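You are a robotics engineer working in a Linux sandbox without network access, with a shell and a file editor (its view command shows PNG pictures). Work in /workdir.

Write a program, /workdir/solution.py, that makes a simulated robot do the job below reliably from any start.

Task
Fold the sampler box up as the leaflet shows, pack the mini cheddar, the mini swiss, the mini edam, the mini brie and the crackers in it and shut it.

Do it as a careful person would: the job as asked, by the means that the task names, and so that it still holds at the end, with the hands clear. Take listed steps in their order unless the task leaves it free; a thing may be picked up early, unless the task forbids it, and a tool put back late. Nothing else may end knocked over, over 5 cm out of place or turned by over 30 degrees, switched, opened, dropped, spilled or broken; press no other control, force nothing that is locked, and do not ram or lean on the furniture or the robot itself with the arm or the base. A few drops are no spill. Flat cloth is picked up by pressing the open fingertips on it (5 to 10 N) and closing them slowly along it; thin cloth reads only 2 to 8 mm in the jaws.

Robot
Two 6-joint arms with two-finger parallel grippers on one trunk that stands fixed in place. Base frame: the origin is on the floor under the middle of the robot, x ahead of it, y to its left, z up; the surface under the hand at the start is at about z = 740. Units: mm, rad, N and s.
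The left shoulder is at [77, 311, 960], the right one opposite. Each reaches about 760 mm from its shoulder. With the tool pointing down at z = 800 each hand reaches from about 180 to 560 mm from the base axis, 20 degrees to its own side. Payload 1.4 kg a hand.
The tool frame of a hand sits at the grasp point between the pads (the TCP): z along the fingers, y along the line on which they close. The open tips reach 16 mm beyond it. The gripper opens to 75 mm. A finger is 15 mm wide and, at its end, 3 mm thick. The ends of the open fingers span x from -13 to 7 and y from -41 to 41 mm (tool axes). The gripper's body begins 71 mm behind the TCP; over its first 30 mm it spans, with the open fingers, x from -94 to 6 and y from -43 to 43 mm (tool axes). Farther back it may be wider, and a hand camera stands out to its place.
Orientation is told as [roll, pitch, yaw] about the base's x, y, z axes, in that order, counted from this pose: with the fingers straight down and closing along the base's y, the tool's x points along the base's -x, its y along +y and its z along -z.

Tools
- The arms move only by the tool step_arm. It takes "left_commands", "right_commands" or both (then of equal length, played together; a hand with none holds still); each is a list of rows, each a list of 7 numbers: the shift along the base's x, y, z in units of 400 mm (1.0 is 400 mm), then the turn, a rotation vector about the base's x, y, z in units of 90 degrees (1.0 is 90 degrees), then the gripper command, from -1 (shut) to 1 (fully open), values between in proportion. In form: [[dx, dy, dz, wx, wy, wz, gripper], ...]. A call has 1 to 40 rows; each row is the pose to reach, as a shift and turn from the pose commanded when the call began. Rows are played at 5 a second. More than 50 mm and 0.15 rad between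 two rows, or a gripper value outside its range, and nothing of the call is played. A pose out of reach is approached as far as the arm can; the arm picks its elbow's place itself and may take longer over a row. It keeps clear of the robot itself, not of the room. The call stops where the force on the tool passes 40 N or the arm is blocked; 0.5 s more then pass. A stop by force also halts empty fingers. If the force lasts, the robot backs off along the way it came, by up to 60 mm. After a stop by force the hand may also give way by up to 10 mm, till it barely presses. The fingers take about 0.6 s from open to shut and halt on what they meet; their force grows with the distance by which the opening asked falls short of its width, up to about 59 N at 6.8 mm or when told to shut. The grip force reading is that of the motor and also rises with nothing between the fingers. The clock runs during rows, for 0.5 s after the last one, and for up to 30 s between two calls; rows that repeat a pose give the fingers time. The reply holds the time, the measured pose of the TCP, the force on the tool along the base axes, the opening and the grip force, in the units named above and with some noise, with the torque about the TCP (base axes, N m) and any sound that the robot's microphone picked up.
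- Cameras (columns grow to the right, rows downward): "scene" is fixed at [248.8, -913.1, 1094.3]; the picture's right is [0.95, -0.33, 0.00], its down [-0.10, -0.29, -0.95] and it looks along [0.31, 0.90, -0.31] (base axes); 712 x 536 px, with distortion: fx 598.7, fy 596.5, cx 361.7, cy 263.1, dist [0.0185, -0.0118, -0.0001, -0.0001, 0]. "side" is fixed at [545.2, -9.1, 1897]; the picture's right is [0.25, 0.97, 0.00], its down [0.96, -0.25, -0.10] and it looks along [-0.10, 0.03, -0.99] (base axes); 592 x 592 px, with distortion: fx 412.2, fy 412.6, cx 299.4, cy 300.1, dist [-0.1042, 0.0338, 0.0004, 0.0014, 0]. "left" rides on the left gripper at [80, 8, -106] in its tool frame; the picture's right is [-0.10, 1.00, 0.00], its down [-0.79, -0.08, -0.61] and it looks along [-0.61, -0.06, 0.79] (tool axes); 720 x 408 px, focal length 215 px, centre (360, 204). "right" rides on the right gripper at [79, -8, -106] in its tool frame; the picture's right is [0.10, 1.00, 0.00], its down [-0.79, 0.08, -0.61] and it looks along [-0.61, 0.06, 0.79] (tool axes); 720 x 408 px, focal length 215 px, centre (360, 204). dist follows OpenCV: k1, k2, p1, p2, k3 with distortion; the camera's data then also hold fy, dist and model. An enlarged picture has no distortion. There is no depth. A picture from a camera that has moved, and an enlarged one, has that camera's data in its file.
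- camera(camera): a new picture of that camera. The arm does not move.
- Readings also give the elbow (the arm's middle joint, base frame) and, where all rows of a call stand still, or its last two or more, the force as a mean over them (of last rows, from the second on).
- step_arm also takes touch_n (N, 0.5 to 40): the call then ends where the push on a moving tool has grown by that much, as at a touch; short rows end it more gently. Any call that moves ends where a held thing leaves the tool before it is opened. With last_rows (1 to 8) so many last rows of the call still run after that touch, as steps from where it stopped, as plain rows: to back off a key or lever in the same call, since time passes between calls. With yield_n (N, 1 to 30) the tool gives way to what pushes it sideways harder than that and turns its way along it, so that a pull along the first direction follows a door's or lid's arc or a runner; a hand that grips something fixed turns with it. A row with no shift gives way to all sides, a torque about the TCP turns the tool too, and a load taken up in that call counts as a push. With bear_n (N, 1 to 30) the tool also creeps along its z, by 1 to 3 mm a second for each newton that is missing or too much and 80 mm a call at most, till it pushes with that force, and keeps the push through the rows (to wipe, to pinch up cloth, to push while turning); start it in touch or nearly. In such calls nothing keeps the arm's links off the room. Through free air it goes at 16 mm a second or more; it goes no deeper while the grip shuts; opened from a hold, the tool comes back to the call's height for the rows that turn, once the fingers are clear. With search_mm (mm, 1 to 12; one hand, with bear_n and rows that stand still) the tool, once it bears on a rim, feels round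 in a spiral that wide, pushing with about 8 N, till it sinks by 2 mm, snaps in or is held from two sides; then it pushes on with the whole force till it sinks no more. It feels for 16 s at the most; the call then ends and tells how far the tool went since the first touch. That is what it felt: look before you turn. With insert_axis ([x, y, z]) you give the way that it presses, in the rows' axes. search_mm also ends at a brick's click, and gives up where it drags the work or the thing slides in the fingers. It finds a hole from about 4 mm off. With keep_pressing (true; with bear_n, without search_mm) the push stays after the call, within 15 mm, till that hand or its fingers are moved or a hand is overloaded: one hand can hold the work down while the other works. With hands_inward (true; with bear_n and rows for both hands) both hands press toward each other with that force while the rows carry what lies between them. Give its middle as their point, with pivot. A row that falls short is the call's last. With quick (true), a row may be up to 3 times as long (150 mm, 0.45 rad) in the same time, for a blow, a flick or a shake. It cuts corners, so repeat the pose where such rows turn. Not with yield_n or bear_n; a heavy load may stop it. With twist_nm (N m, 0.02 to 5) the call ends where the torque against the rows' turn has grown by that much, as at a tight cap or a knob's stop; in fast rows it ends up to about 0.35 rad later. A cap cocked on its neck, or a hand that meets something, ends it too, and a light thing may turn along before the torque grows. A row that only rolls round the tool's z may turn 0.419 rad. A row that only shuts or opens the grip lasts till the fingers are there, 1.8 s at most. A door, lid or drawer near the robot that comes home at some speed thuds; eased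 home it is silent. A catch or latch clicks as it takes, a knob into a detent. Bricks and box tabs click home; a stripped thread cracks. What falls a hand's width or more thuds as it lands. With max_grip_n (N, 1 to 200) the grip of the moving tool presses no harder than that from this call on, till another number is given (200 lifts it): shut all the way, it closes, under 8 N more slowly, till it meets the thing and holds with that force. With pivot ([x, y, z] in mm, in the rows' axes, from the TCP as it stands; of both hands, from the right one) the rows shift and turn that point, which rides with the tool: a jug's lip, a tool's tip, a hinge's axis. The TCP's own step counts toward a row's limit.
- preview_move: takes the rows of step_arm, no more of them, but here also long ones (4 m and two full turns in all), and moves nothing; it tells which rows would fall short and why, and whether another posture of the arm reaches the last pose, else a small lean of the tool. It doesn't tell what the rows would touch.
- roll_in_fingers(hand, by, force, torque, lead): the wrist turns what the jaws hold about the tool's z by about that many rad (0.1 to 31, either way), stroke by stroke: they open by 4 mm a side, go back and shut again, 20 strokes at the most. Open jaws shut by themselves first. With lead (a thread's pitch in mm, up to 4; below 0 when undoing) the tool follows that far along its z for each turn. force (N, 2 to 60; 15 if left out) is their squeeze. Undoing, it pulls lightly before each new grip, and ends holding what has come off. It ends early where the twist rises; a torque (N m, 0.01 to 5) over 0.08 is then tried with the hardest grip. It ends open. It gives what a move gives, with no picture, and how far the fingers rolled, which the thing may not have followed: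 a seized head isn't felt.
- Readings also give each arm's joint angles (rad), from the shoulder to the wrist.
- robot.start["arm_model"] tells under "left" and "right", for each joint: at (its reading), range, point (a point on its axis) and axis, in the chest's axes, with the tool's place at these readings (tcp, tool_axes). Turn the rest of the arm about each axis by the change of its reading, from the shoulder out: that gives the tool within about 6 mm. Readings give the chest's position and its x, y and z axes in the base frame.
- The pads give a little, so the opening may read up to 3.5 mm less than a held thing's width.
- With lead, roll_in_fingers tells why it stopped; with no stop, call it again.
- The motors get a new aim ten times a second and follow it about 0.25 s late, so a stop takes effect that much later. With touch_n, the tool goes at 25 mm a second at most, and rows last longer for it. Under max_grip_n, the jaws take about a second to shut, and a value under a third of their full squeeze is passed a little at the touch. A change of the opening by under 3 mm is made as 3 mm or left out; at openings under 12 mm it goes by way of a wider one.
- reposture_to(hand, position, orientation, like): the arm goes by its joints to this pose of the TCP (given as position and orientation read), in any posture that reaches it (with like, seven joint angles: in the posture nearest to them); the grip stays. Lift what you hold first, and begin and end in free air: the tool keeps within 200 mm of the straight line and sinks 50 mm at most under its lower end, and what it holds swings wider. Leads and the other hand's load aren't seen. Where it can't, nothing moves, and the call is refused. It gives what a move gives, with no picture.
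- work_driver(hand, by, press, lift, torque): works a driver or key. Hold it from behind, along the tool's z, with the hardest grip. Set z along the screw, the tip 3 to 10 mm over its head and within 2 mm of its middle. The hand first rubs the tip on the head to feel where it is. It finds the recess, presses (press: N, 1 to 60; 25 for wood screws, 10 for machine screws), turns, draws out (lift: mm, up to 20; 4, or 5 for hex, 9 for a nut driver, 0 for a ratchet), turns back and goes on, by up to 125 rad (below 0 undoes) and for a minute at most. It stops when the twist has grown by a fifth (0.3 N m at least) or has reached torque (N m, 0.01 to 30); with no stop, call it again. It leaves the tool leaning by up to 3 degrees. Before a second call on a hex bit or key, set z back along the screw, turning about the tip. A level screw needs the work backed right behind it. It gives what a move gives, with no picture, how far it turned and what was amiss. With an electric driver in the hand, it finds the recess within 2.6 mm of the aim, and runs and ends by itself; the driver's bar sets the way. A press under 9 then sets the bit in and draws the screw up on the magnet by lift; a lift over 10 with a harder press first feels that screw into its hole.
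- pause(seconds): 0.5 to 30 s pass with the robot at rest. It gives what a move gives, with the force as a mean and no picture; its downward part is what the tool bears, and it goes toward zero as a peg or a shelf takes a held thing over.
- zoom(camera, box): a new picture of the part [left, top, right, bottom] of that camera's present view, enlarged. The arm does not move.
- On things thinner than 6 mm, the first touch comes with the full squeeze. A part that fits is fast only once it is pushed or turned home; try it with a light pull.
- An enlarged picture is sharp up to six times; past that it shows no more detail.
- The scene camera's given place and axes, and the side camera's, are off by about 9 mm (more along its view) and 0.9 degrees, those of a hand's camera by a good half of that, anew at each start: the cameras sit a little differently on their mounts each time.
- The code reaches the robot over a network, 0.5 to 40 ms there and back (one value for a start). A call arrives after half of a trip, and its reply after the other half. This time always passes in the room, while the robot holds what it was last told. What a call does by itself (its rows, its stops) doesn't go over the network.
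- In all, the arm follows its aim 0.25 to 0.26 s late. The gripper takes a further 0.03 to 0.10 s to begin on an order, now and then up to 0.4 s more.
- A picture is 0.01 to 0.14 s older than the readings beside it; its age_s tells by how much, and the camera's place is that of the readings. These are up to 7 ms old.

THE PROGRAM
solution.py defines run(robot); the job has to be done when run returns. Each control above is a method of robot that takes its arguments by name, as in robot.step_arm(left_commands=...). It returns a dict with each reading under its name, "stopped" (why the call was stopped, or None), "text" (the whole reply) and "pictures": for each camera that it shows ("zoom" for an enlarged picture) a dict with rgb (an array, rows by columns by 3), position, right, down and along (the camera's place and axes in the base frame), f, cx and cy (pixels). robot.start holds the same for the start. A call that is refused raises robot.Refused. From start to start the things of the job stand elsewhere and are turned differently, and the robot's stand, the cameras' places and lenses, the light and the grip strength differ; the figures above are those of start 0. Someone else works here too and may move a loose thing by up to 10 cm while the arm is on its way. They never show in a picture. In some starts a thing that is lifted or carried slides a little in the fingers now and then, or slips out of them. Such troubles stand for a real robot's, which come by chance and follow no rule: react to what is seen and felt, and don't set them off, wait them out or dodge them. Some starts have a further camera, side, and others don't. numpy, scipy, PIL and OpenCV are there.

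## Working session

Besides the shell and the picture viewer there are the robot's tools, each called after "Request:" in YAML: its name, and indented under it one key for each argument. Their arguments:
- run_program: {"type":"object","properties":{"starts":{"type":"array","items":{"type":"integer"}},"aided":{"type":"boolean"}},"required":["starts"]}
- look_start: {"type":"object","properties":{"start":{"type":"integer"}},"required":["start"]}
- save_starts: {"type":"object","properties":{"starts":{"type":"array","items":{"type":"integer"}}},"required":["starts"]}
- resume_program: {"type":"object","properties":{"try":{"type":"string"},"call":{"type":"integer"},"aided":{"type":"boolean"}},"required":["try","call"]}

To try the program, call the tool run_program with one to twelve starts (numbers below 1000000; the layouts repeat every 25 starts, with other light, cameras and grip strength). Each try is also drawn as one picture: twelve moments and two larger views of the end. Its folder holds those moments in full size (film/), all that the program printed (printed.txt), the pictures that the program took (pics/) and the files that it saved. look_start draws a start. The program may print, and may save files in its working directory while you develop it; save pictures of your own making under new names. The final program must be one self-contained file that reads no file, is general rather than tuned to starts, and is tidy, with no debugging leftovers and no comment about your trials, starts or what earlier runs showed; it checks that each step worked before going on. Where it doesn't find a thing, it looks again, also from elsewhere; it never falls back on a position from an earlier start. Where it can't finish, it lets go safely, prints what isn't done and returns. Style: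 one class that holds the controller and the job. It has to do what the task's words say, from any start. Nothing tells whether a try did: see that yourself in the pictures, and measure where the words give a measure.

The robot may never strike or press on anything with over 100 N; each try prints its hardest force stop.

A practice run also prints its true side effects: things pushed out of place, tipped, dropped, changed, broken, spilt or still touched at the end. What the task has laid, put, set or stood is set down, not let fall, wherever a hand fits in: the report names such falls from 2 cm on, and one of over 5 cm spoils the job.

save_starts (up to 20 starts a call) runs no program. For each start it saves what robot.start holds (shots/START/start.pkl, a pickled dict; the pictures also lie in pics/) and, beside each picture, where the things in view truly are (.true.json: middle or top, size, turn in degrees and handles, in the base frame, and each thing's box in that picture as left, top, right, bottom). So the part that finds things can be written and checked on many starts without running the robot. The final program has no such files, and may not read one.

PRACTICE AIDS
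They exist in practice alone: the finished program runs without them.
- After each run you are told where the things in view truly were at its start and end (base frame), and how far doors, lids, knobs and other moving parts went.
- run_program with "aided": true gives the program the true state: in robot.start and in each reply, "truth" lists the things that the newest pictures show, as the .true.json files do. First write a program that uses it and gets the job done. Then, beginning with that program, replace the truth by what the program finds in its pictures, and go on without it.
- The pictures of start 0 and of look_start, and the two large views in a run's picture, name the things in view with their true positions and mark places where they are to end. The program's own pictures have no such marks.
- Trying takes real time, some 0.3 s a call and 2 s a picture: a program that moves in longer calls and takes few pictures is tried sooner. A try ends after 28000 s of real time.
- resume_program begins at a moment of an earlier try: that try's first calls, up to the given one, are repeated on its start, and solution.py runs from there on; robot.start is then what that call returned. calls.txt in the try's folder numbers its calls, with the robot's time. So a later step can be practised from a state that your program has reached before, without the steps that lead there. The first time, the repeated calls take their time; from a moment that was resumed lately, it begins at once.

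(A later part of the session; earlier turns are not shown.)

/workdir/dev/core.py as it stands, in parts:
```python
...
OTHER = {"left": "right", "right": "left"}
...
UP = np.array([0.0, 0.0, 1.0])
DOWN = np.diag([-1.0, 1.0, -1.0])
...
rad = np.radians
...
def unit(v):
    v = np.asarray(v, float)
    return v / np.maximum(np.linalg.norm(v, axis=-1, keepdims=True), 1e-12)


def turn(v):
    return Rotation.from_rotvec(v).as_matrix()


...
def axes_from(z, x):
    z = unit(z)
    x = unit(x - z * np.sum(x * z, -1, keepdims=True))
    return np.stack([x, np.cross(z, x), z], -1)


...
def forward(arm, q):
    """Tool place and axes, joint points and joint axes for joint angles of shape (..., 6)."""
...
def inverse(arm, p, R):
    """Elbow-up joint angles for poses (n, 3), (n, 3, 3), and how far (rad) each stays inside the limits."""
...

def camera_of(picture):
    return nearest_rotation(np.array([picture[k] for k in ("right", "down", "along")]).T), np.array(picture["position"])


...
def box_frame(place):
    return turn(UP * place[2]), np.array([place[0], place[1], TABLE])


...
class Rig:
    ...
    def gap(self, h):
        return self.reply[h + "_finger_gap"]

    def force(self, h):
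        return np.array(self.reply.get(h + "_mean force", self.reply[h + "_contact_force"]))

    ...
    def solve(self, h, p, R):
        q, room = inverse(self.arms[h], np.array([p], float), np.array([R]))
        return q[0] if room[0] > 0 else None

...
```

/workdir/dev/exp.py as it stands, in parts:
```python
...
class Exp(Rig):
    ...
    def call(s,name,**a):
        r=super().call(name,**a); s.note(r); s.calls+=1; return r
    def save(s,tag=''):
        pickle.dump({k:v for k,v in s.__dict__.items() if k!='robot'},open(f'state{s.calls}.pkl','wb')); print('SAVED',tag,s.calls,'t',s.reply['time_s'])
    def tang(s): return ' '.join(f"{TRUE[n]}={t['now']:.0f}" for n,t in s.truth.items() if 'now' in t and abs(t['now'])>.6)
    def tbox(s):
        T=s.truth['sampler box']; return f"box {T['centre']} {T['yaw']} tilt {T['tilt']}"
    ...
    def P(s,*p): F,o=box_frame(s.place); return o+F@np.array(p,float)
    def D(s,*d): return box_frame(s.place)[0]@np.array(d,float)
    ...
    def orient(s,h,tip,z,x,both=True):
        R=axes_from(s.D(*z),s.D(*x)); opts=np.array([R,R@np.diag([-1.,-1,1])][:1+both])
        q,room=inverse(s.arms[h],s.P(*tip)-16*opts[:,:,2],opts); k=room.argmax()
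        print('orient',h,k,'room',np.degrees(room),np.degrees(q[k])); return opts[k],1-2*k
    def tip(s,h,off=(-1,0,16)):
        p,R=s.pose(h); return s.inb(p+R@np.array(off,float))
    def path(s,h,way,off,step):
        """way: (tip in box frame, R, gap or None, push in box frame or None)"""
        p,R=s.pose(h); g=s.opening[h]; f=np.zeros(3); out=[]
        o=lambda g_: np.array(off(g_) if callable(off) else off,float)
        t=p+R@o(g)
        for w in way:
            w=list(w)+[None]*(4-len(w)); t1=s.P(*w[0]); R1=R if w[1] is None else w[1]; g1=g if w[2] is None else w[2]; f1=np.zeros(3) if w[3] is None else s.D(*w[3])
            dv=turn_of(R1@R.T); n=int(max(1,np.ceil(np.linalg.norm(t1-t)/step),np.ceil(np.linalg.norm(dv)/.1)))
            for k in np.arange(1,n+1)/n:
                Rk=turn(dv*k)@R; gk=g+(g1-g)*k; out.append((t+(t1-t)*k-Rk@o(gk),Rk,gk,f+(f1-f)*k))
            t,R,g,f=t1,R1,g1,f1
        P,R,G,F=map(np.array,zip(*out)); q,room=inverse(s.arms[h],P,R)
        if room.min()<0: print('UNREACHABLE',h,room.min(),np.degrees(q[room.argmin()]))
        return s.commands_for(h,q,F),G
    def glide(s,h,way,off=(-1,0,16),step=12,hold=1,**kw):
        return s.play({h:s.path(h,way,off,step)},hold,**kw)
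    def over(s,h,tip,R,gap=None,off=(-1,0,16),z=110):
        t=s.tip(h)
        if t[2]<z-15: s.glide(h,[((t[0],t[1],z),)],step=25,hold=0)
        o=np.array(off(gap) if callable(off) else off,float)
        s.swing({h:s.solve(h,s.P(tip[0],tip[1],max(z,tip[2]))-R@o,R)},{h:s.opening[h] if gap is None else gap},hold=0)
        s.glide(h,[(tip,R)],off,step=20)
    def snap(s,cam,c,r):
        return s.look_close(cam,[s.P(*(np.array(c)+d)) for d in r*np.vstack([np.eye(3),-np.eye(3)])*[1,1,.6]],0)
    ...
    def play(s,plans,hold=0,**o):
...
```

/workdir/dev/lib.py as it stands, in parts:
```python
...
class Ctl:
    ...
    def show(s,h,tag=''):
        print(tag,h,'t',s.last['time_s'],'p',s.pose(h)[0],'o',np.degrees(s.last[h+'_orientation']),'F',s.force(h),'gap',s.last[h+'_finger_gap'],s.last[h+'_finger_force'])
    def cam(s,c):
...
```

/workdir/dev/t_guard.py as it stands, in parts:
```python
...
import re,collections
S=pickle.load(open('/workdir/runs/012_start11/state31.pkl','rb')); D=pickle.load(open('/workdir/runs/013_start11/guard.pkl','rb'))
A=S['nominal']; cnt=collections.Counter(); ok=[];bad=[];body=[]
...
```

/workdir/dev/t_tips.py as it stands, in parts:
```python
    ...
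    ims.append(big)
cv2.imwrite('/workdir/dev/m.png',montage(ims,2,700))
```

```bash
cd /workdir; cat > solution.py <<'E'
import sys
sys.path.insert(0,'/workdir/dev')
from exp import *
def run(robot):
    c=Exp(robot,'/workdir/runs/012_start11/state31.pkl')
    h='left'; Y=-30
    def RR(a): return axes_from(c.D(np.sin(a),0,-np.cos(a)),c.D(0,-1,0))
    R=RR(rad(-3)); sy=np.sign(R[:,1]@c.D(1,0,0)); A=lambda g:(-1,sy*g/2,16); B=lambda g:(-1,-sy*g/2,16)
    c.over(h,(154,Y,12),R,74,A); c.rep('above',h,A); c.save()
    def rep(t): print(t,'A',c.tip(h,A(c.gap(h))),'B',c.tip(h,B(c.gap(h))),'F',box_frame(c.place)[0].T@c.force(h),c.reply[h+'_finger_force'],c.tang(),c.tbox()[:30])
    c.glide(h,[((154,Y,0),R,74,(0,0,-7))],A,step=4,hold=2); rep('down'); c.snap(h,(115,Y,5),55)
    c.glide(h,[((82,Y,3),R,66,(0,0,-7))],B,step=4,hold=3); rep('closed'); c.snap(h,(115,Y,5),55)
    for th in (5,10,20,30,40):
        t=rad(th); e=np.array([96.5+53.3*np.cos(t),53.3*np.sin(t)+.5]); b=np.array([84+th*.1,3]); d=e-b
        c.glide(h,[((b[0],Y,3),RR(np.arctan2(d[1],d[0])),np.linalg.norm(d)-1,(0,0,-6))],B,step=4,hold=2); c.snap('scene',(110,Y,30),80); rep(th)
    c.save()
    c.glide(h,[((b[0],Y,3),None,75,(0,0,-4))],B,step=4,hold=5);c.snap('scene',(110,Y,30),80); rep('open')
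E
```

```text
(no output)
```

Request:
resume_program:
  try: "012_start11"
  call: 31
  aided: true

```text
start 11: the program ran to its end; ended at 78 s after 28 calls; force stops 0; side effects: sampler is still touched; picture: runs/015_start11/film.png
truly, at the start (base frame, mm): sampler box middle [418.0, 6.0, 741.0], turned -168.0 degrees; mini cheddar middle [612.0, 175.0, 751.0], turned -37.0 degrees; sampler box inside top [418.0, 4.0, 743.0], turned -168.0 degrees; mini swiss middle [495.0, -439.0, 751.0], turned -144.0 degrees; mini edam middle [639.0, 376.0, 751.0], turned 49.0 degrees; mini brie middle [384.0, 341.0, 751.0], turned 163.0 degrees; crackers middle [702.0, -331.0, 751.0], turned 104.0 degrees; sampler box right front ear middle [270.0, 104.0, 741.0], turned to -0.0 degrees (shut 90.0, open 0.0); sampler box wall top middle [384.0, 160.0, 741.0], turned to -0.0 degrees (shut 90.0, open 0.0); sampler box front wall middle [390.0, 131.0, 741.0], turned to -0.0 degrees (shut 90.0, open 0.0); sampler box inner wall middle [378.0, 189.0, 741.0], turned to 0.0 degrees (shut 90.0, open 0.0); sampler box right side middle [298.0, -21.0, 741.0], turned to 0.0 degrees (shut 90.0, open 0.0); sampler box left front ear middle [511.0, 157.0, 741.0], turned to -0.0 degrees (shut 90.0, open 0.0); sampler box left side middle [538.0, 32.0, 741.0], turned to 0.0 degrees (shut 90.0, open 0.0); sampler box right lid wing middle [362.0, -268.0, 741.0], turned to 0.0 degrees (shut 90.0, open 0.0); sampler box right back ear middle [325.0, -145.0, 741.0], turned to 0.0 degrees (shut 90.0, open 0.0)
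truly, at the end (base frame, mm): sampler box middle [413.0, 5.0, 741.0], turned -167.0 degrees; mini cheddar middle [612.0, 175.0, 751.0], turned -37.0 degrees; sampler box inside top [413.0, 3.0, 743.0], turned -167.0 degrees; mini swiss middle [495.0, -439.0, 751.0], turned -144.0 degrees; mini edam middle [639.0, 376.0, 751.0], turned 49.0 degrees; mini brie middle [384.0, 341.0, 751.0], turned 163.0 degrees; crackers middle [702.0, -331.0, 751.0], turned 104.0 degrees; sampler box right side middle [293.0, -23.0, 742.0], turned to 0.6 degrees (shut 90.0, open 0.0); sampler box right front ear middle [264.0, 101.0, 742.0], turned to 0.0 degrees (shut 90.0, open 0.0); sampler box front wall middle [384.0, 130.0, 742.0], turned to 0.0 degrees (shut 90.0, open 0.0); sampler box wall top middle [377.0, 159.0, 742.0], turned to -0.0 degrees (shut 90.0, open 0.0); sampler box right back ear middle [322.0, -147.0, 742.0], turned to 0.0 degrees (shut 90.0, open 0.0); sampler box inner wall middle [370.0, 187.0, 742.0], turned to -0.0 degrees (shut 90.0, open 0.0); sampler box back wall middle [442.0, -120.0, 742.0], turned to 0.0 degrees (shut 90.0, open 0.0); sampler box left side middle [533.0, 33.0, 742.0], turned to 0.0 degrees (shut 90.0, open 0.0); sampler box left front ear middle [504.0, 157.0, 742.0], turned to 0.0 degrees (shut 90.0, open 0.0)
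truly, parts that move: sampler box right front ear turns from 90 (shut) to 0 (open) degrees: -0 at the start, -0 to -0 on the way, 0 at the end; sampler box wall top turns from 90 (shut) to 0 (open) degrees: -0 at the start, -0 to -0 on the way, -0 at the end; sampler box front wall turns from 90 (shut) to 0 (open) degrees: -0 at the start, -0 to -0 on the way, 0 at the end; sampler box inner wall turns from 90 (shut) to 0 (open) degrees: 0 at the start, 0 to 0 on the way, -0 at the end; sampler box right side turns from 90 (shut) to 0 (open) degrees: 0 at the start, 0 to 4.9 on the way, 0.6 at the end; sampler box left front ear turns from 90 (shut) to 0 (open) degrees: -0 at the start, -0 to -0 on the way, 0 at the end; sampler box left side turns from 90 (shut) to 0 (open) degrees: 0 at the start, 0 to 0 on the way, 0 at the end; sampler box right lid wing turns from 90 (shut) to 0 (open) degrees: 0 at the start, 0 to 0 on the way, 0 at the end
above tip [156.3 -31.8   9.9] F [0.7 0.3 1.5]  box [418.0, 6.0, 741.0] -168.0 tilt 0
SAVED  35 t 66.5
down A [157.9 -36.4  -1.7] B [ 83.2 -36.5   1.7] F [1.8 0.4 9. ] 0.0  box [418.0, 6.0, 741.0] -168.0
closed A [154.2 -36.5  -1.6] B [ 88.2 -36.3   1.5] F [ 5.2 -3.1  9.8] 3.9  box [414.0, 5.0, 741.0] -167.0
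5 A [153.9 -36.3   3.8] B [ 90.4 -36.2   1.7] F [ 3.  -2.8  6.9] 1.9 side+=5 box [414.0, 5.0, 741.0] -167.0
10 A [152.9 -35.8   9.1] B [ 90.4 -36.3   1.9] F [ 3.3 -2.2  7.9] 0.1  box [414.0, 5.0, 741.0] -167.0
20 A [150.7 -34.5  18.9] B [ 90.1 -35.5   2.3] F [ 3.1 -2.7  7.5] 0.1  box [414.0, 5.0, 741.0] -167.0
30 A [145.3 -34.6  26.5] B [ 90.7 -35.5   2.4] F [ 2.7 -2.7  7. ] 0.0  box [413.0, 5.0, 741.0] -167.0
40 A [138.6 -34.   33.8] B [ 91.5 -34.8   2.9] F [ 2.5 -2.6  7.4] 0.0  box [413.0, 5.0, 741.0] -167.0
SAVED  56 t 76.5
open A [152.9 -32.2  46.6] B [ 91.2 -34.6   4.4] F [-1.5 -0.1  2.5] 0.1  box [413.0, 5.0, 741.0] -167.0
```

```bash
cd /workdir; cat > solution.py <<'E'
import sys
sys.path.insert(0,'/workdir/dev')
from exp import *
def run(robot):
    c=Exp(robot,'/workdir/runs/015_start11/state35.pkl')
    h='left'; Y=-30
    def RR(a): return axes_from(c.D(np.sin(a),0,-np.cos(a)),c.D(0,-1,0))
    R=RR(rad(-3)); sy=np.sign(R[:,1]@c.D(1,0,0)); A=lambda g:(-1,sy*g/2,16); B=lambda g:(-1,-sy*g/2,16)
    def rep(t): print(t,'A',c.tip(h,A(c.gap(h))),'B',c.tip(h,B(c.gap(h))),'F',box_frame(c.place)[0].T@c.force(h),c.reply[h+'_finger_force'],c.tang(),c.tbox()[:30])
    c.glide(h,[((151,Y,0),R,74,(0,0,-7))],A,step=4,hold=2); rep('down')
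    def go(b,a,g,f,hold=1,**kw):
        q,_=c.path(h,[((b[0],Y,b[1]),RR(a),None,(0,0,-f))],B(g),4); c.play({h:(q,0)},hold,**kw)
    go((80,3),rad(-3),70,10,5,max_grip_n=3); rep('closed')
    for th in (5,10,20,30,40,50):
        t=rad(th); e=np.array([96.5+53.3*np.cos(t),53.3*np.sin(t)+.5]); b=np.array([80,3]); d=e-b
        go(b,np.arctan2(d[1],d[0]),np.linalg.norm(d),10); c.snap('scene',(110,Y,30),80); rep(th)
    c.save()
    c.play({h:(c.command[h][None],75)},5);c.snap('scene',(110,Y,30),80); rep('open')
E
```

```text
(no output)
```

Request:
resume_program:
  try: "015_start11"
  call: 4
  aided: true

```text
start 11: the program ran to its end; ended at 10 s after 1 calls; force stops 0; side effects: none; picture: runs/016_start11/film.png
truly, at the start (base frame, mm): sampler box middle [418.0, 6.0, 741.0], turned -168.0 degrees; mini cheddar middle [612.0, 175.0, 751.0], turned -37.0 degrees; sampler box inside top [418.0, 4.0, 743.0], turned -168.0 degrees; mini swiss middle [495.0, -439.0, 751.0], turned -144.0 degrees; mini edam middle [639.0, 376.0, 751.0], turned 49.0 degrees; mini brie middle [384.0, 341.0, 751.0], turned 163.0 degrees; crackers middle [702.0, -331.0, 751.0], turned 104.0 degrees; sampler box right front ear middle [270.0, 104.0, 741.0], turned to -0.0 degrees (shut 90.0, open 0.0); sampler box wall top middle [384.0, 160.0, 741.0], turned to -0.0 degrees (shut 90.0, open 0.0); sampler box front wall middle [390.0, 131.0, 741.0], turned to -0.0 degrees (shut 90.0, open 0.0); sampler box inner wall middle [378.0, 189.0, 741.0], turned to 0.0 degrees (shut 90.0, open 0.0); sampler box right side middle [298.0, -21.0, 741.0], turned to 0.0 degrees (shut 90.0, open 0.0); sampler box left front ear middle [511.0, 157.0, 741.0], turned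 to -0.0 degrees (shut 90.0, open 0.0); sampler box left side middle [538.0, 32.0, 741.0], turned to 0.0 degrees (shut 90.0, open 0.0); sampler box right lid wing middle [362.0, -268.0, 741.0], turned to 0.0 degrees (shut 90.0, open 0.0); sampler box right back ear middle [325.0, -145.0, 741.0], turned to 0.0 degrees (shut 90.0, open 0.0)
truly, at the end (base frame, mm): sampler box middle [418.0, 6.0, 741.0], turned -168.0 degrees; mini cheddar middle [612.0, 175.0, 751.0], turned -37.0 degrees; sampler box inside top [418.0, 4.0, 743.0], turned -168.0 degrees; mini swiss middle [495.0, -439.0, 751.0], turned -144.0 degrees; mini edam middle [639.0, 376.0, 751.0], turned 49.0 degrees; mini brie middle [384.0, 341.0, 751.0], turned 163.0 degrees; crackers middle [702.0, -331.0, 751.0], turned 104.0 degrees; sampler box right front ear middle [270.0, 104.0, 741.0], turned to -0.0 degrees (shut 90.0, open 0.0); sampler box wall top middle [384.0, 160.0, 741.0], turned to -0.0 degrees (shut 90.0, open 0.0); sampler box front wall middle [390.0, 131.0, 741.0], turned to -0.0 degrees (shut 90.0, open 0.0); sampler box inner wall middle [378.0, 189.0, 741.0], turned to 0.0 degrees (shut 90.0, open 0.0); sampler box right side middle [298.0, -21.0, 741.0], turned to 0.0 degrees (shut 90.0, open 0.0); sampler box left front ear middle [511.0, 157.0, 741.0], turned to -0.0 degrees (shut 90.0, open 0.0); sampler box left side middle [538.0, 32.0, 741.0], turned to 0.0 degrees (shut 90.0, open 0.0); sampler box right back ear middle [325.0, -145.0, 741.0], turned to 0.0 degrees (shut 90.0, open 0.0); sampler box back wall middle [446.0, -120.0, 741.0], turned to -0.0 degrees (shut 90.0, open 0.0)
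truly, parts that move: sampler box right front ear turns from 90 (shut) to 0 (open) degrees: -0 at the start, -0 to -0 on the way, -0 at the end; sampler box wall top turns from 90 (shut) to 0 (open) degrees: -0 at the start, -0 to -0 on the way, -0 at the end; sampler box front wall turns from 90 (shut) to 0 (open) degrees: -0 at the start, -0 to -0 on the way, -0 at the end; sampler box inner wall turns from 90 (shut) to 0 (open) degrees: 0 at the start, 0 to 0 on the way, 0 at the end; sampler box right side turns from 90 (shut) to 0 (open) degrees: 0 at the start, 0 to 0 on the way, 0 at the end; sampler box left front ear turns from 90 (shut) to 0 (open) degrees: -0 at the start, -0 to -0 on the way, -0 at the end; sampler box left side turns from 90 (shut) to 0 (open) degrees: 0 at the start, 0 to 0 on the way, 0 at the end; sampler box right lid wing turns from 90 (shut) to 0 (open) degrees: 0 at the start, 0 to 0 on the way, 0 at the end
PREVIEW left hand would fall short: row 1, 2, 3, 4, 5, 6, 7, 8, 9, 10, 11, 12 (row 1: joint 6 at its end (1 is at the shoulder); short by 135.0 mm and 1.152 rad; no clear posture reaches the last pose from he
SAVED short 36 t 10.1
```

```bash
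cd /workdir; cat runs/015_start11/calls.txt | cut -c1-100 | sed -n '28,40p'
```

```text
28 54.3 s camera
29 59.5 s step_arm
30 60.3 s zoom
31 60.3 s zoom
32 60.4 s preview_move
33 64.8 s step_arm
34 64.8 s preview_move
35 66.5 s step_arm
36 66.5 s preview_move
37 68.0 s step_arm
38 68.0 s zoom
39 68.1 s preview_move
40 69.6 s step_arm
```

```bash
cd /workdir; cat >> dev/exp.py <<'E'
def resume(robot,cls=None):
    import glob
    st=robot.start; S=os.getcwd().split('_')[-1]
    if st['time_s']<.01: return (cls or Exp)(robot)
    for f in sorted(glob.glob(f'/workdir/runs/*_{S}/state*.pkl'))[::-1]:
        r=pickle.load(open(f,'rb'))['reply']
        if abs(r['time_s']-st['time_s'])<.35 and np.abs(np.r_[r['left_position'],r['right_position']]-np.r_[st['left_position'],st['right_position']]).max()<1.5:
            return (cls or Exp)(robot,f)
    raise SystemExit('no state')
E
sed -i "s|c=Exp(robot,'/workdir/runs/015_start11/state35.pkl')|c=resume(robot)|" solution.py
```

```text
(no output)
```

Request:
resume_program:
  try: "015_start11"
  call: 35
  aided: true

```text
start 11: the program ran to its end; ended at 82 s after 25 calls; force stops 0; side effects: sampler is still touched; picture: runs/017_start11/film.png
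truly, at the start (base frame, mm): sampler box middle [418.0, 6.0, 741.0], turned -168.0 degrees; mini cheddar middle [612.0, 175.0, 751.0], turned -37.0 degrees; sampler box inside top [418.0, 4.0, 743.0], turned -168.0 degrees; mini swiss middle [495.0, -439.0, 751.0], turned -144.0 degrees; mini edam middle [639.0, 376.0, 751.0], turned 49.0 degrees; mini brie middle [384.0, 341.0, 751.0], turned 163.0 degrees; crackers middle [702.0, -331.0, 751.0], turned 104.0 degrees; sampler box right front ear middle [270.0, 104.0, 741.0], turned to -0.0 degrees (shut 90.0, open 0.0); sampler box wall top middle [384.0, 160.0, 741.0], turned to -0.0 degrees (shut 90.0, open 0.0); sampler box front wall middle [390.0, 131.0, 741.0], turned to -0.0 degrees (shut 90.0, open 0.0); sampler box inner wall middle [378.0, 189.0, 741.0], turned to 0.0 degrees (shut 90.0, open 0.0); sampler box right side middle [298.0, -21.0, 741.0], turned to 0.0 degrees (shut 90.0, open 0.0); sampler box left front ear middle [511.0, 157.0, 741.0], turned to -0.0 degrees (shut 90.0, open 0.0); sampler box left side middle [538.0, 32.0, 741.0], turned to 0.0 degrees (shut 90.0, open 0.0); sampler box right lid wing middle [362.0, -268.0, 741.0], turned to 0.0 degrees (shut 90.0, open 0.0); sampler box right back ear middle [325.0, -145.0, 741.0], turned to 0.0 degrees (shut 90.0, open 0.0)
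truly, at the end (base frame, mm): sampler box middle [406.0, 3.0, 741.0], turned -166.0 degrees; mini cheddar middle [612.0, 175.0, 751.0], turned -37.0 degrees; sampler box inside top [406.0, 1.0, 743.0], turned -166.0 degrees; mini swiss middle [495.0, -439.0, 751.0], turned -144.0 degrees; mini edam middle [639.0, 376.0, 751.0], turned 49.0 degrees; mini brie middle [384.0, 341.0, 751.0], turned 163.0 degrees; crackers middle [702.0, -331.0, 751.0], turned 104.0 degrees; sampler box right side middle [286.0, -27.0, 742.0], turned to 0.0 degrees (shut 90.0, open 0.0); sampler box right front ear middle [256.0, 97.0, 742.0], turned to 0.0 degrees (shut 90.0, open 0.0); sampler box front wall middle [375.0, 127.0, 742.0], turned to 0.0 degrees (shut 90.0, open 0.0); sampler box wall top middle [368.0, 156.0, 742.0], turned to 0.0 degrees (shut 90.0, open 0.0); sampler box right back ear middle [317.0, -151.0, 742.0], turned to 0.0 degrees (shut 90.0, open 0.0); sampler box inner wall middle [361.0, 185.0, 742.0], turned to 0.0 degrees (shut 90.0, open 0.0); sampler box back wall middle [437.0, -122.0, 741.0], turned to 0.0 degrees (shut 90.0, open 0.0); sampler box left side middle [526.0, 32.0, 742.0], turned to 0.0 degrees (shut 90.0, open 0.0); sampler box left front ear middle [495.0, 156.0, 742.0], turned to 0.0 degrees (shut 90.0, open 0.0)
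truly, parts that move: sampler box right front ear turns from 90 (shut) to 0 (open) degrees: -0 at the start, -0 to -0 on the way, 0 at the end; sampler box wall top turns from 90 (shut) to 0 (open) degrees: -0 at the start, -0 to -0 on the way, 0 at the end; sampler box front wall turns from 90 (shut) to 0 (open) degrees: -0 at the start, -0 to -0 on the way, 0 at the end; sampler box inner wall turns from 90 (shut) to 0 (open) degrees: 0 at the start, 0 to 0 on the way, 0 at the end; sampler box right side turns from 90 (shut) to 0 (open) degrees: 0 at the start, 0 to 0 on the way, 0 at the end; sampler box left front ear turns from 90 (shut) to 0 (open) degrees: -0 at the start, -0 to -0 on the way, 0 at the end; sampler box left side turns from 90 (shut) to 0 (open) degrees: 0 at the start, 0 to 0 on the way, 0 at the end; sampler box right lid wing turns from 90 (shut) to 0 (open) degrees: 0 at the start, 0 to 0 on the way, 0 at the end
down A [156.1 -35.5  -1.6] B [ 81.4 -35.4   1.7] F [ 2.6  0.7 10.4] 0.0  box [418.0, 6.0, 741.0] -168.0
closed A [154.5 -35.   -0.7] B [ 81.8 -35.    2.7] F [ 3.2 -0.5  5.6] 5.5  box [417.0, 5.0, 741.0] -168.0
5 A [138.9 -34.1   2.1] B [ 85.8 -34.3   1.3] F [ 1.6 -1.9 10.7] 0.1  box [416.0, 5.0, 741.0] -167.0
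10 A [120.2 -32.6   3.2] B [ 91.6 -32.6   1.6] F [ 0.2 -1.9 11. ] 0.1  box [412.0, 4.0, 741.0] -167.0
20 A [100.7 -30.9   2.1] B [100.7 -30.9   2.1] F [ 0.4 -2.2  7.2] 13.9  box [406.0, 3.0, 741.0] -166.0
30 A [ 98.8 -32.4   2.3] B [ 98.8 -32.4   2.3] F [ 0.6 -2.7  6.8] 13.8  box [406.0, 3.0, 741.0] -166.0
40 A [ 99.4 -31.9   2.5] B [ 99.4 -31.9   2.5] F [ 0.3 -2.6  5.6] 14.0  box [406.0, 3.0, 741.0] -166.0
50 A [ 99.4 -31.2   2.8] B [ 99.4 -31.2   2.8] F [ 3.6 -2.8  5.2] 13.9  box [406.0, 3.0, 741.0] -166.0
SAVED  57 t 80.1
open A [151.6 -29.3  52. ] B [ 97.  -31.    1.7] F [ 2.9  0.8 11.5] 0.1  box [406.0, 3.0, 741.0] -166.0
```

```bash
cd /workdir/dev; cat > t_guard3.py <<'E'
from exp import *
A,ok,bad,body=pickle.load(open('guard2.pkl','rb'))
for a in A.values(): pass
def balls(h,q,x):
    p,R,pts,ax=forward(A[h],q); T=lambda *v:p+R@np.array(v,float)
    L=lambda a,b,us:[a+(b-a)*u for u in us]
    n=ax[:,1]; base=pts[:,0]
    flat=lambda P:P-n*np.sum((P-pts[:,4])*n,-1,keepdims=True)
    sh,el,w3=flat(pts[:,1]),flat(pts[:,2]),flat(pts[:,3]); f=unit(w3-el); up=np.cross(f,n); up*=np.sign((up*unit(el-sh)).sum(-1,keepdims=True))
    g=[(L(sh,el,(.5,.7,.85)),x[0]),([el],x[1]),(L(el+up*x[8],w3,(.15,.3,.45,.6,.75,.9)),x[2]),([w3],x[3]),([pts[:,4],(pts[:,4]+w3)/2],x[4]),
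     ([T(-45,0,-166),T(-45,0,-125)],x[5]),([T(a,y,-80) for a in (-70,-18) for y in (-20,20)],x[6]),([T(-5,y,z) for y in (-20,20) for z in (0,-40)],x[7]),([T(80,0,-110)],x[9])]
    return np.stack([b for bs,r in g for b in bs],1),np.array([r for bs,r in g for b in bs]),np.array([i for i,(bs,r) in enumerate(g) for b in bs])
def cl(Q,x,arg=False):
    L,r,ix=balls('left',Q[:,:6],x); R,_,_=balls('right',Q[:,6:],x)
    d=(np.linalg.norm(L[:,:,None]-R[:,None],axis=-1)-r[:,None]-r).reshape(len(Q),-1)
    return (ix[d.argmin(1)//len(r)],ix[d.argmin(1)%len(r)]) if arg else d.min(1)
Qb=np.array([b[0] for b in bad]); sh=np.array([b[1][3] for b in bad])
x0=np.r_[50,60,45,50,50,50,35,25,40,20.]
def res(x):
    o=cl(ok,x); b=cl(Qb,x); return np.r_[np.minimum(o,0),np.maximum(b,0),(b+sh*.5)*.3,(x-x0)*.3]
o=least_squares(res,x0,loss='cauchy',f_scale=5); x=o.x; print(x)
print(np.sort(cl(Qb,x))[-30:]); print(np.sort(cl(ok,x))[:30])
a,b=cl(Qb,x,True); import collections; print(collections.Counter(tuple(sorted((int(i),int(j)))) for i,j in zip(a,b)))
print(cl(rad([[65.2,37.7,111,28.4,103.7,-12.5,34.9,64.7,56.5,59.2,89.6,-41.2]]),x))
E
python3 t_guard3.py
```

```text
[55.9 68.1 44.1 53.4 46.6 25.4 27.  20.9 30.3  5.8]
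[  5.    5.6   7.9   8.    8.3   9.2   9.9  10.2  10.4  10.9  11.4  11.9  12.9  13.4  14.8  15.6  16.3  16.8  17.6  18.3  23.3  23.6  26.3  32.1  44.2  72.7  84.2  90.7  99.2 104. ]
[-72.3 -70.1 -70.1 -67.3 -62.9 -46.7 -35.7 -29.9 -26.8 -24.4 -23.6 -22.8 -19.1 -17.8 -14.8 -11.9 -11.3 -10.5  -9.9  -8.2  -4.8  -4.   -3.6  -3.3  -2.6  -2.2  -2.   -2.   -1.6  -0.9]
Counter({(4, 4): 86, (4, 6): 30, (3, 4): 27, (4, 8): 22, (6, 6): 12, (6, 7): 10, (2, 4): 9, (3, 3): 8, (6, 8): 6, (5, 8): 5, (7, 7): 5, (4, 7): 3, (2, 3): 3, (1, 3): 2, (3, 8): 2, (1, 4): 1, (0, 3): 1, (3, 6): 1})
[40.3]
```

```bash
cd /workdir; python3 - <<'E'
s=open('dev/core.py').read()
s=s.replace('''def camera_of(picture):''','''HAND_BALLS = np.array([[-45, 0, -166, 35], [-45, 0, -125, 35], [80, 0, -110, 18]]
                      + [[x, y, -80, 30] for x in (-70, -18) for y in (-20, 20)]
                      + [[-5, y, z, 22] for y in (-20, 20) for z in (0, -40)], float)


def arm_balls(arm, q):
    """Balls (..., n, 3) with radii that cover the arm and half the room that it keeps from the other one."""
    p, R, points, axes = forward(arm, q)
    normal, wrist = axes[..., 1, :], points[..., 4, :]
    shoulder, elbow, fore = (points[..., i, :] - normal * np.sum((points[..., i, :] - wrist) * normal, -1, keepdims=True)
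                             for i in (1, 2, 3))
    crook = elbow + 30 * np.cross(unit(fore - elbow), normal)
    links = ([(shoulder + u * (elbow - shoulder), 56) for u in (0.5, 0.7, 0.85)] + [(elbow, 68), (fore, 54), (wrist, 48)]
             + [(crook + u * (fore - crook), 45) for u in np.arange(0.15, 0.95, 0.15)] + [((fore + wrist) / 2, 48)])
    hand = p[..., None, :] + HAND_BALLS[:, :3] @ np.swapaxes(R, -1, -2)
    return np.concatenate([np.stack([c for c, _ in links], -2), hand], -2), np.r_[[r for _, r in links], HAND_BALLS[:, 3]]


def apart(a, b):
    """Free room between two sets of balls."""
    return (np.linalg.norm(a[0][..., :, None, :] - b[0][..., None, :, :], axis=-1) - a[1][:, None] - b[1]).min((-1, -2))


def chest_room(balls):
    centres, radii = balls
    beyond = np.maximum([-200, -430, 800] - centres, centres - [180, 430, 895])
    return (np.linalg.norm(np.maximum(beyond, 0), axis=-1) + np.minimum(beyond.max(-1), 0) - radii)[..., 3:].min(-1)


def camera_of(picture):''')
open('dev/core.py','w').write(s)
E
cd dev; cat > t_g4.py <<'E'
from exp import *
A,ok,bad,body=pickle.load(open('guard2.pkl','rb'))
Qb=np.array([b[0] for b in bad])
f=lambda Q:apart(arm_balls(A['left'],Q[:,:6]),arm_balls(A['right'],Q[:,6:]))
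print(np.sort(f(Qb))[-25:],np.percentile(f(ok),[1,3,6,10,20]))
print(np.sort([chest_room(arm_balls(A[e[1]],q[:6] if e[1]=='left' else q[6:])) for q,e in body if 'body' in e[2]])[-20:])
print(np.percentile(np.minimum(chest_room(arm_balls(A['left'],ok[:,:6])),chest_room(arm_balls(A['right'],ok[:,6:]))),[1,3,6,10,20]))
q=rad([0,30,90,60,90,0]); b=arm_balls(A['left'],q); print(b[0][3:13],forward(A['left'],q)[2])
E
python3 t_g4.py; cd ..
cat >> dev/exp.py <<'E'
def _pin(s,h,pts,against,gap=60,f=8,tilts=(0,.25)):
    """best pin pose among points against other arm's joint path"""
    C=[]
    for p in pts:
        for roll in np.arange(0,360,20):
            for tl in tilts:
                for sg in ((1,-1) if tl else (1,)):
                    R=turn(UP*rad(roll))@DOWN@turn([0,sg*tl,0]); C.append((s.P(*p)-R@[-1,0,16],R,p))
    q,room=inverse(s.arms[h],np.array([c[0] for c in C]),np.array([c[1] for c in C])); b=arm_balls(s.arms[h],q)
    o=arm_balls(s.arms[OTHER[h]],np.array(against)); cl=apart((b[0][:,None],b[1]),o).min(1)
    sc=np.minimum(np.minimum(np.minimum(cl,60),chest_room(b)+30),room*200)+room; k=sc.argmax()
    print('pin',C[k][2],'clear %.0f'%cl[k],np.degrees(q[k])); _,R,p=C[k]
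    s.over(h,(p[0],p[1],10),R,gap); s.glide(h,[((p[0],p[1],3),R,None,(0,0,-f))],step=4,hold=2)
Exp.pin2=_pin
E
cat > solution.py <<'E'
import sys
sys.path.insert(0,'/workdir/dev')
from exp import *
def run(robot):
    c=resume(robot)
    h='left'; a=rad(15); Y=-60
    R,sg=c.orient(h,(150,Y,0),(-np.sin(a),0,-np.cos(a)),(0,1,0))
    sy=np.sign(R[:,1]@c.D(1,0,0)); off=lambda g:(-1,sy*g/2,16)
    c.pin2('right',[(x,50,3) for x in (-40,0,30)],[c.solve(h,c.P(x,Y,z)-R@off(40),R) for x,z in ((155,0),(155,70),(80,50),(80,80))],f=12); c.rep('pin','right')
    c.over(h,(156,Y,12),R,40,off,z=60); c.rep('above',h,off); c.save()
    def go(x,z,f):
        c.glide(h,[((x,Y,z),R,None,f)],off,step=4,hold=1); c.rep(f'{x:.0f},{z:.0f}',h,off)
    go(154,0,(0,0,-2)); go(150,0,(-4,0,-1)); c.snap(h,(140,Y,5),30)
    for th in (4,8,15,25,35,45):
        t=rad(th); go(96.5+53.3*np.cos(t),.5+53.3*np.sin(t),(-4*np.cos(t),0,-4*np.sin(t)*.5))
    c.snap('scene',(100,0,30),120)
    for th in (60,75,90):
        t=rad(th); go(96.5+46*np.cos(t)+2,46*np.sin(t),(-1,0,0))
    c.snap('scene',(100,0,30),120); c.save()
    go(120,46,None); go(125,75,None); c.call('pause',seconds=3); c.snap('side',(100,0,30),150); print(c.tang())
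E
```

```text
[ 3.9  4.6  4.7  5.   5.4  5.7  5.9  6.   7.8  9.3  9.3  9.5 10.3 11.2 12.4 19.2 19.3 22.3 27.7 30.6 72.1 79.8 87.  88.7 98.5] [-33.9 -11.6  -3.2   5.1  20.2]
[-11.  -11.  -10.5  -9.3  -9.1  -8.9  -8.7  -8.5  -8.   -7.8  -7.3  -7.   -5.9  -5.2  -4.5  -4.4  -3.6  -3.    2.   32. ]
[-41.8 -28.1 -18.9 -12.3   1.9]
[[ 212.1  299.9 1188.5]
 [ 454.3  299.9 1117.9]
 [ 493.8  299.9 1044. ]
 [ 255.6  299.9 1202.4]
 [ 290.7  299.9 1187.5]
 [ 325.7  299.9 1172.6]
 [ 360.8  299.9 1157.7]
 [ 395.9  299.9 1142.8]
 [ 430.9  299.9 1127.9]
 [ 474.   299.9 1080.9]] [[  60.1  299.9  919. ]
 [  80.1  299.9  959.9]
 [ 212.1  299.9 1188.5]
 [ 454.3  299.9 1117.9]
 [ 493.8  299.9 1044. ]
 [ 454.3  299.9 1008.6]]
```

Request:
resume_program:
  try: "012_start11"
  call: 31
  aided: true

```text
start 11: the program crashed; ended at 60 s after 0 calls; force stops 0; side effects: none; picture: runs/018_start11/film.png
truly, at the start (base frame, mm): sampler box middle [418.0, 6.0, 741.0], turned -168.0 degrees; mini cheddar middle [612.0, 175.0, 751.0], turned -37.0 degrees; sampler box inside top [418.0, 4.0, 743.0], turned -168.0 degrees; mini swiss middle [495.0, -439.0, 751.0], turned -144.0 degrees; mini edam middle [639.0, 376.0, 751.0], turned 49.0 degrees; mini brie middle [384.0, 341.0, 751.0], turned 163.0 degrees; crackers middle [702.0, -331.0, 751.0], turned 104.0 degrees; sampler box right front ear middle [270.0, 104.0, 741.0], turned to -0.0 degrees (shut 90.0, open 0.0); sampler box wall top middle [384.0, 160.0, 741.0], turned to -0.0 degrees (shut 90.0, open 0.0); sampler box front wall middle [390.0, 131.0, 741.0], turned to -0.0 degrees (shut 90.0, open 0.0); sampler box inner wall middle [378.0, 189.0, 741.0], turned to 0.0 degrees (shut 90.0, open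 0.0); sampler box right side middle [298.0, -21.0, 741.0], turned to 0.0 degrees (shut 90.0, open 0.0); sampler box left front ear middle [511.0, 157.0, 741.0], turned to -0.0 degrees (shut 90.0, open 0.0); sampler box left side middle [538.0, 32.0, 741.0], turned to 0.0 degrees (shut 90.0, open 0.0); sampler box right lid wing middle [362.0, -268.0, 741.0], turned to 0.0 degrees (shut 90.0, open 0.0); sampler box right back ear middle [325.0, -145.0, 741.0], turned to 0.0 degrees (shut 90.0, open 0.0)
truly, at the end (base frame, mm): sampler box middle [418.0, 6.0, 741.0], turned -168.0 degrees; mini cheddar middle [612.0, 175.0, 751.0], turned -37.0 degrees; sampler box inside top [418.0, 4.0, 743.0], turned -168.0 degrees; mini swiss middle [495.0, -439.0, 751.0], turned -144.0 degrees; mini edam middle [639.0, 376.0, 751.0], turned 49.0 degrees; mini brie middle [384.0, 341.0, 751.0], turned 163.0 degrees; crackers middle [702.0, -331.0, 751.0], turned 104.0 degrees; sampler box right lid wing middle [362.0, -268.0, 741.0], turned to 0.0 degrees (shut 90.0, open 0.0); sampler box lid flap middle [497.0, -356.0, 741.0], turned to 0.0 degrees (shut 90.0, open 0.0); sampler box inner wall middle [378.0, 189.0, 741.0], turned to 0.0 degrees (shut 90.0, open 0.0); sampler box lid middle [472.0, -240.0, 741.0], turned to 0.0 degrees (shut 90.0, open 0.0); sampler box wall top middle [384.0, 160.0, 741.0], turned to -0.0 degrees (shut 90.0, open 0.0); sampler box right back ear middle [325.0, -145.0, 741.0], turned to 0.0 degrees (shut 90.0, open 0.0); sampler box front wall middle [390.0, 131.0, 741.0], turned to -0.0 degrees (shut 90.0, open 0.0); sampler box right front ear middle [270.0, 104.0, 741.0], turned to -0.0 degrees (shut 90.0, open 0.0)
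truly, parts that move: sampler box right front ear turns from 90 (shut) to 0 (open) degrees: -0 at the start, -0 to -0 on the way, -0 at the end; sampler box wall top turns from 90 (shut) to 0 (open) degrees: -0 at the start, -0 to -0 on the way, -0 at the end; sampler box front wall turns from 90 (shut) to 0 (open) degrees: -0 at the start, -0 to -0 on the way, -0 at the end; sampler box inner wall turns from 90 (shut) to 0 (open) degrees: 0 at the start, 0 to 0 on the way, 0 at the end; sampler box right side turns from 90 (shut) to 0 (open) degrees: 0 at the start, 0 to 0 on the way, 0 at the end; sampler box left front ear turns from 90 (shut) to 0 (open) degrees: -0 at the start, -0 to -0 on the way, -0 at the end; sampler box left side turns from 90 (shut) to 0 (open) degrees: 0 at the start, 0 to 0 on the way, 0 at the end; sampler box right lid wing turns from 90 (shut) to 0 (open) degrees: 0 at the start, 0 to 0 on the way, 0 at the end
no state
```

```bash
cd /workdir; sed -i "s/centres - \[180, 430, 895\]/centres - [174, 430, 895]/" dev/core.py; python3 - <<'E'
s=open('dev/exp.py').read()
s=s.replace("if abs(r['time_s']-st['time_s'])<.35 and np.abs(","if -.1<st['time_s']-r['time_s']<1.5 and ('left_position' not in st or np.abs(").replace("st['right_position']]).max()<1.5:","st['right_position']]).max()<1.5):")
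s=s.replace("if st['time_s']<.01: return","if 'arm_model' in st and st.get('time_s',1)<.01: return")
open('dev/exp.py','w').write(s)
import pickle
r=pickle.load(open('runs/012_start11/state31.pkl','rb'))['reply']; print(r['time_s'],r.keys())
E
```

```text
59.5 dict_keys(['stopped', 'text', 'time_s', 'left_position', 'left_orientation', 'left_contact_force', 'left_torque', 'left_finger_gap', 'left_finger_force', 'left_joint angles', 'left_elbow', 'right_position', 'right_orientation', 'right_contact_force', 'right_torque', 'right_finger_gap', 'right_finger_force', 'right_joint angles', 'right_elbow', "right joints allow a turn about the tool's z of", 'chest position', 'chest axes', 'truth', 'pictures'])
```

Request:
resume_program:
  try: "012_start11"
  call: 31
  aided: true

```text
start 11: the program ran to its end; ended at 95 s after 41 calls; force stops 0; side effects: sampler is still touched; picture: runs/019_start11/film.png
truly, at the start (base frame, mm): sampler box middle [418.0, 6.0, 741.0], turned -168.0 degrees; mini cheddar middle [612.0, 175.0, 751.0], turned -37.0 degrees; sampler box inside top [418.0, 4.0, 743.0], turned -168.0 degrees; mini swiss middle [495.0, -439.0, 751.0], turned -144.0 degrees; mini edam middle [639.0, 376.0, 751.0], turned 49.0 degrees; mini brie middle [384.0, 341.0, 751.0], turned 163.0 degrees; crackers middle [702.0, -331.0, 751.0], turned 104.0 degrees; sampler box right front ear middle [270.0, 104.0, 741.0], turned to -0.0 degrees (shut 90.0, open 0.0); sampler box wall top middle [384.0, 160.0, 741.0], turned to -0.0 degrees (shut 90.0, open 0.0); sampler box front wall middle [390.0, 131.0, 741.0], turned to -0.0 degrees (shut 90.0, open 0.0); sampler box inner wall middle [378.0, 189.0, 741.0], turned to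 0.0 degrees (shut 90.0, open 0.0); sampler box right side middle [298.0, -21.0, 741.0], turned to 0.0 degrees (shut 90.0, open 0.0); sampler box left front ear middle [511.0, 157.0, 741.0], turned to -0.0 degrees (shut 90.0, open 0.0); sampler box left side middle [538.0, 32.0, 741.0], turned to 0.0 degrees (shut 90.0, open 0.0); sampler box right lid wing middle [362.0, -268.0, 741.0], turned to 0.0 degrees (shut 90.0, open 0.0); sampler box right back ear middle [325.0, -145.0, 741.0], turned to 0.0 degrees (shut 90.0, open 0.0)
truly, at the end (base frame, mm): sampler box middle [418.0, 6.0, 741.0], turned -167.0 degrees; mini cheddar middle [612.0, 175.0, 751.0], turned -37.0 degrees; sampler box inside top [419.0, 5.0, 743.0], turned -167.0 degrees; mini swiss middle [495.0, -439.0, 751.0], turned -144.0 degrees; mini edam middle [639.0, 376.0, 751.0], turned 49.0 degrees; mini brie middle [384.0, 341.0, 751.0], turned 163.0 degrees; crackers middle [702.0, -331.0, 751.0], turned 104.0 degrees; sampler box back wall middle [446.0, -119.0, 741.0], turned to 0.0 degrees (shut 90.0, open 0.0); sampler box left side middle [539.0, 33.0, 741.0], turned to 0.0 degrees (shut 90.0, open 0.0); sampler box right side middle [298.0, -20.0, 742.0], turned to 1.2 degrees (shut 90.0, open 0.0); sampler box right front ear middle [271.0, 104.0, 742.0], turned to -0.0 degrees (shut 90.0, open 0.0); sampler box left back ear middle [566.0, -91.0, 742.0], turned to 0.0 degrees (shut 90.0, open 0.0); sampler box front wall middle [391.0, 132.0, 742.0], turned to -0.0 degrees (shut 90.0, open 0.0); sampler box wall top middle [384.0, 161.0, 742.0], turned to -0.0 degrees (shut 90.0, open 0.0); sampler box right back ear middle [326.0, -145.0, 742.0], turned to 0.0 degrees (shut 90.0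, open 0.0); sampler box inner wall middle [378.0, 189.0, 742.0], turned to -0.0 degrees (shut 90.0, open 0.0)
truly, parts that move: sampler box right front ear turns from 90 (shut) to 0 (open) degrees: -0 at the start, -0 to -0 on the way, -0 at the end; sampler box wall top turns from 90 (shut) to 0 (open) degrees: -0 at the start, -0 to -0 on the way, -0 at the end; sampler box front wall turns from 90 (shut) to 0 (open) degrees: -0 at the start, -0 to -0 on the way, -0 at the end; sampler box inner wall turns from 90 (shut) to 0 (open) degrees: 0 at the start, 0 to 0 on the way, -0 at the end; sampler box right side turns from 90 (shut) to 0 (open) degrees: 0 at the start, 0 to 3 on the way, 1.2 at the end; sampler box left front ear turns from 90 (shut) to 0 (open) degrees: -0 at the start, -0 to -0 on the way, -0 at the end; sampler box left side turns from 90 (shut) to 0 (open) degrees: 0 at the start, 0 to 0 on the way, 0 at the end; sampler box right lid wing turns from 90 (shut) to 0 (open) degrees: 0 at the start, 0 to 0 on the way, 0 at the end
orient left 1 room [-45.   61.1] [ 64.9  36.1 113.9  26.9 103.7 -12.8]
pin (-40, 50, 3) clear 51 [ 22.9  57.1  75.9  44.3  75.8 103.3]
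pin tip [-36.8  53.3   2.7] F [ 2.   3.5 15.9]  box [418.0, 6.0, 741.0] -168.0 tilt 0
above tip [157.8 -62.7  10.3] F [ 0.6 -0.   2.1]  box [418.0, 6.0, 741.0] -168.0 tilt 0
SAVED  41 t 73.2
154,0 tip [155.  -64.7  -3.8] F [ 0.4 -1.1  0.9]  box [418.0, 6.0, 741.0] -168.0 tilt 0
150,0 tip [146.8 -63.3  -3.1] F [ 4.9 -0.9 -5.2]  box [418.0, 6.0, 741.0] -168.0 tilt 0
150,4 tip [145.9 -63.9  -1.5] F [ 1.6  0.3 -3.6]  box [418.0, 6.0, 741.0] -168.0 tilt 0
149,8 tip [146.8 -63.2   4.4] F [ 1.7 -0.9 -2. ] side+=3 box [418.0, 6.0, 741.0] -168.0 tilt 0
148,14 tip [141.4 -56.   14.9] F [ 0.2  1.1 -1.1] side+=1 box [418.0, 6.0, 741.0] -168.0 tilt 0
145,23 tip [134.  -57.1  21.9] F [-0.1  0.6 -2.3] side+=1 box [418.0, 6.0, 741.0] -168.0 tilt 0
140,31 tip [133.2 -57.2  29.2] F [ 0.3  0.  -1.5] side+=1 box [418.0, 6.0, 741.0] -168.0 tilt 0
134,38 tip [124.6 -61.4  35.1] F [ 0.9 -0.7 -2. ] side+=1 box [418.0, 6.0, 741.0] -168.0 tilt 0
122,40 tip [117.6 -62.   38.5] F [ 0.7 -0.7 -0.8] side+=1 box [418.0, 6.0, 741.0] -168.0 tilt 0
110,44 tip [107.2 -62.9  43.2] F [ 0.1  0.4 -0.6] side+=1 box [418.0, 6.0, 741.0] -168.0 tilt 0
98,46 tip [ 93.9 -61.8  44.2] F [ 1.8 -3.1  0.8] side+=1 box [418.0, 6.0, 741.0] -168.0 tilt 0
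SAVED  66 t 87.5
120,46 tip [120.4 -61.   45.5] F [-1.5  2.2 -0.8] side+=1 box [418.0, 6.0, 741.0] -168.0 tilt 0
125,75 tip [126.3 -62.9  72.5] F [-0.4  0.4 -2. ] side+=1 box [418.0, 6.0, 741.0] -167.0 tilt 0
side+=1
```

```bash
cd /workdir; cat > solution.py <<'E'
import sys
sys.path.insert(0,'/workdir/dev')
from exp import *
def run(robot):
    c=resume(robot)
    h='left'; a=rad(15); Y=-60
    R,sg=c.orient(h,(150,Y,0),(-np.sin(a),0,-np.cos(a)),(0,1,0))
    sy=np.sign(R[:,1]@c.D(1,0,0)); off=lambda g:(-1,sy*g/2,16)
    def go(x,z,f):
        c.glide(h,[((x,Y,z),R,None,f)],off,step=4,hold=1,f0=f); c.rep(f'{x:.0f},{z:.0f}',h,off)
    go(154,0,(0,0,-1)); go(150,0,(-9,0,0)); c.snap(h,(140,Y,5),30)
    for th in (4,8,15,25,35,45):
        t=rad(th); go(96.5+53.3*np.cos(t),53.3*np.sin(t),(-8*np.cos(t),0,-8*np.sin(t)*.7)); c.snap(h,(140,Y,5+th),30)
    c.snap('scene',(100,0,30),120)
    for th in (60,75,90):
        t=rad(th); go(96.5+46*np.cos(t)+2,46*np.sin(t),(-2,0,0))
    c.snap('scene',(100,0,30),120); c.save()
    go(120,46,None); go(135,75,None); c.call('pause',seconds=3); c.snap('side',(100,0,30),150); print(c.tang())
E
python3 - <<'E'
s=open('/workdir/dev/exp.py').read()
s=s.replace("def path(s,h,way,off,step):","def path(s,h,way,off,step,f0=None):").replace("f=np.zeros(3); out=[]","f=np.zeros(3) if f0 is None else s.D(*f0); out=[]")
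s=s.replace("step=12,hold=1,**kw):\n        return s.play({h:s.path(h,way,off,step)},hold,**kw)","step=12,hold=1,f0=None,**kw):\n        return s.play({h:s.path(h,way,off,step,f0)},hold,**kw)")
open('/workdir/dev/exp.py','w').write(s)
E
```

```text
(no output)
```

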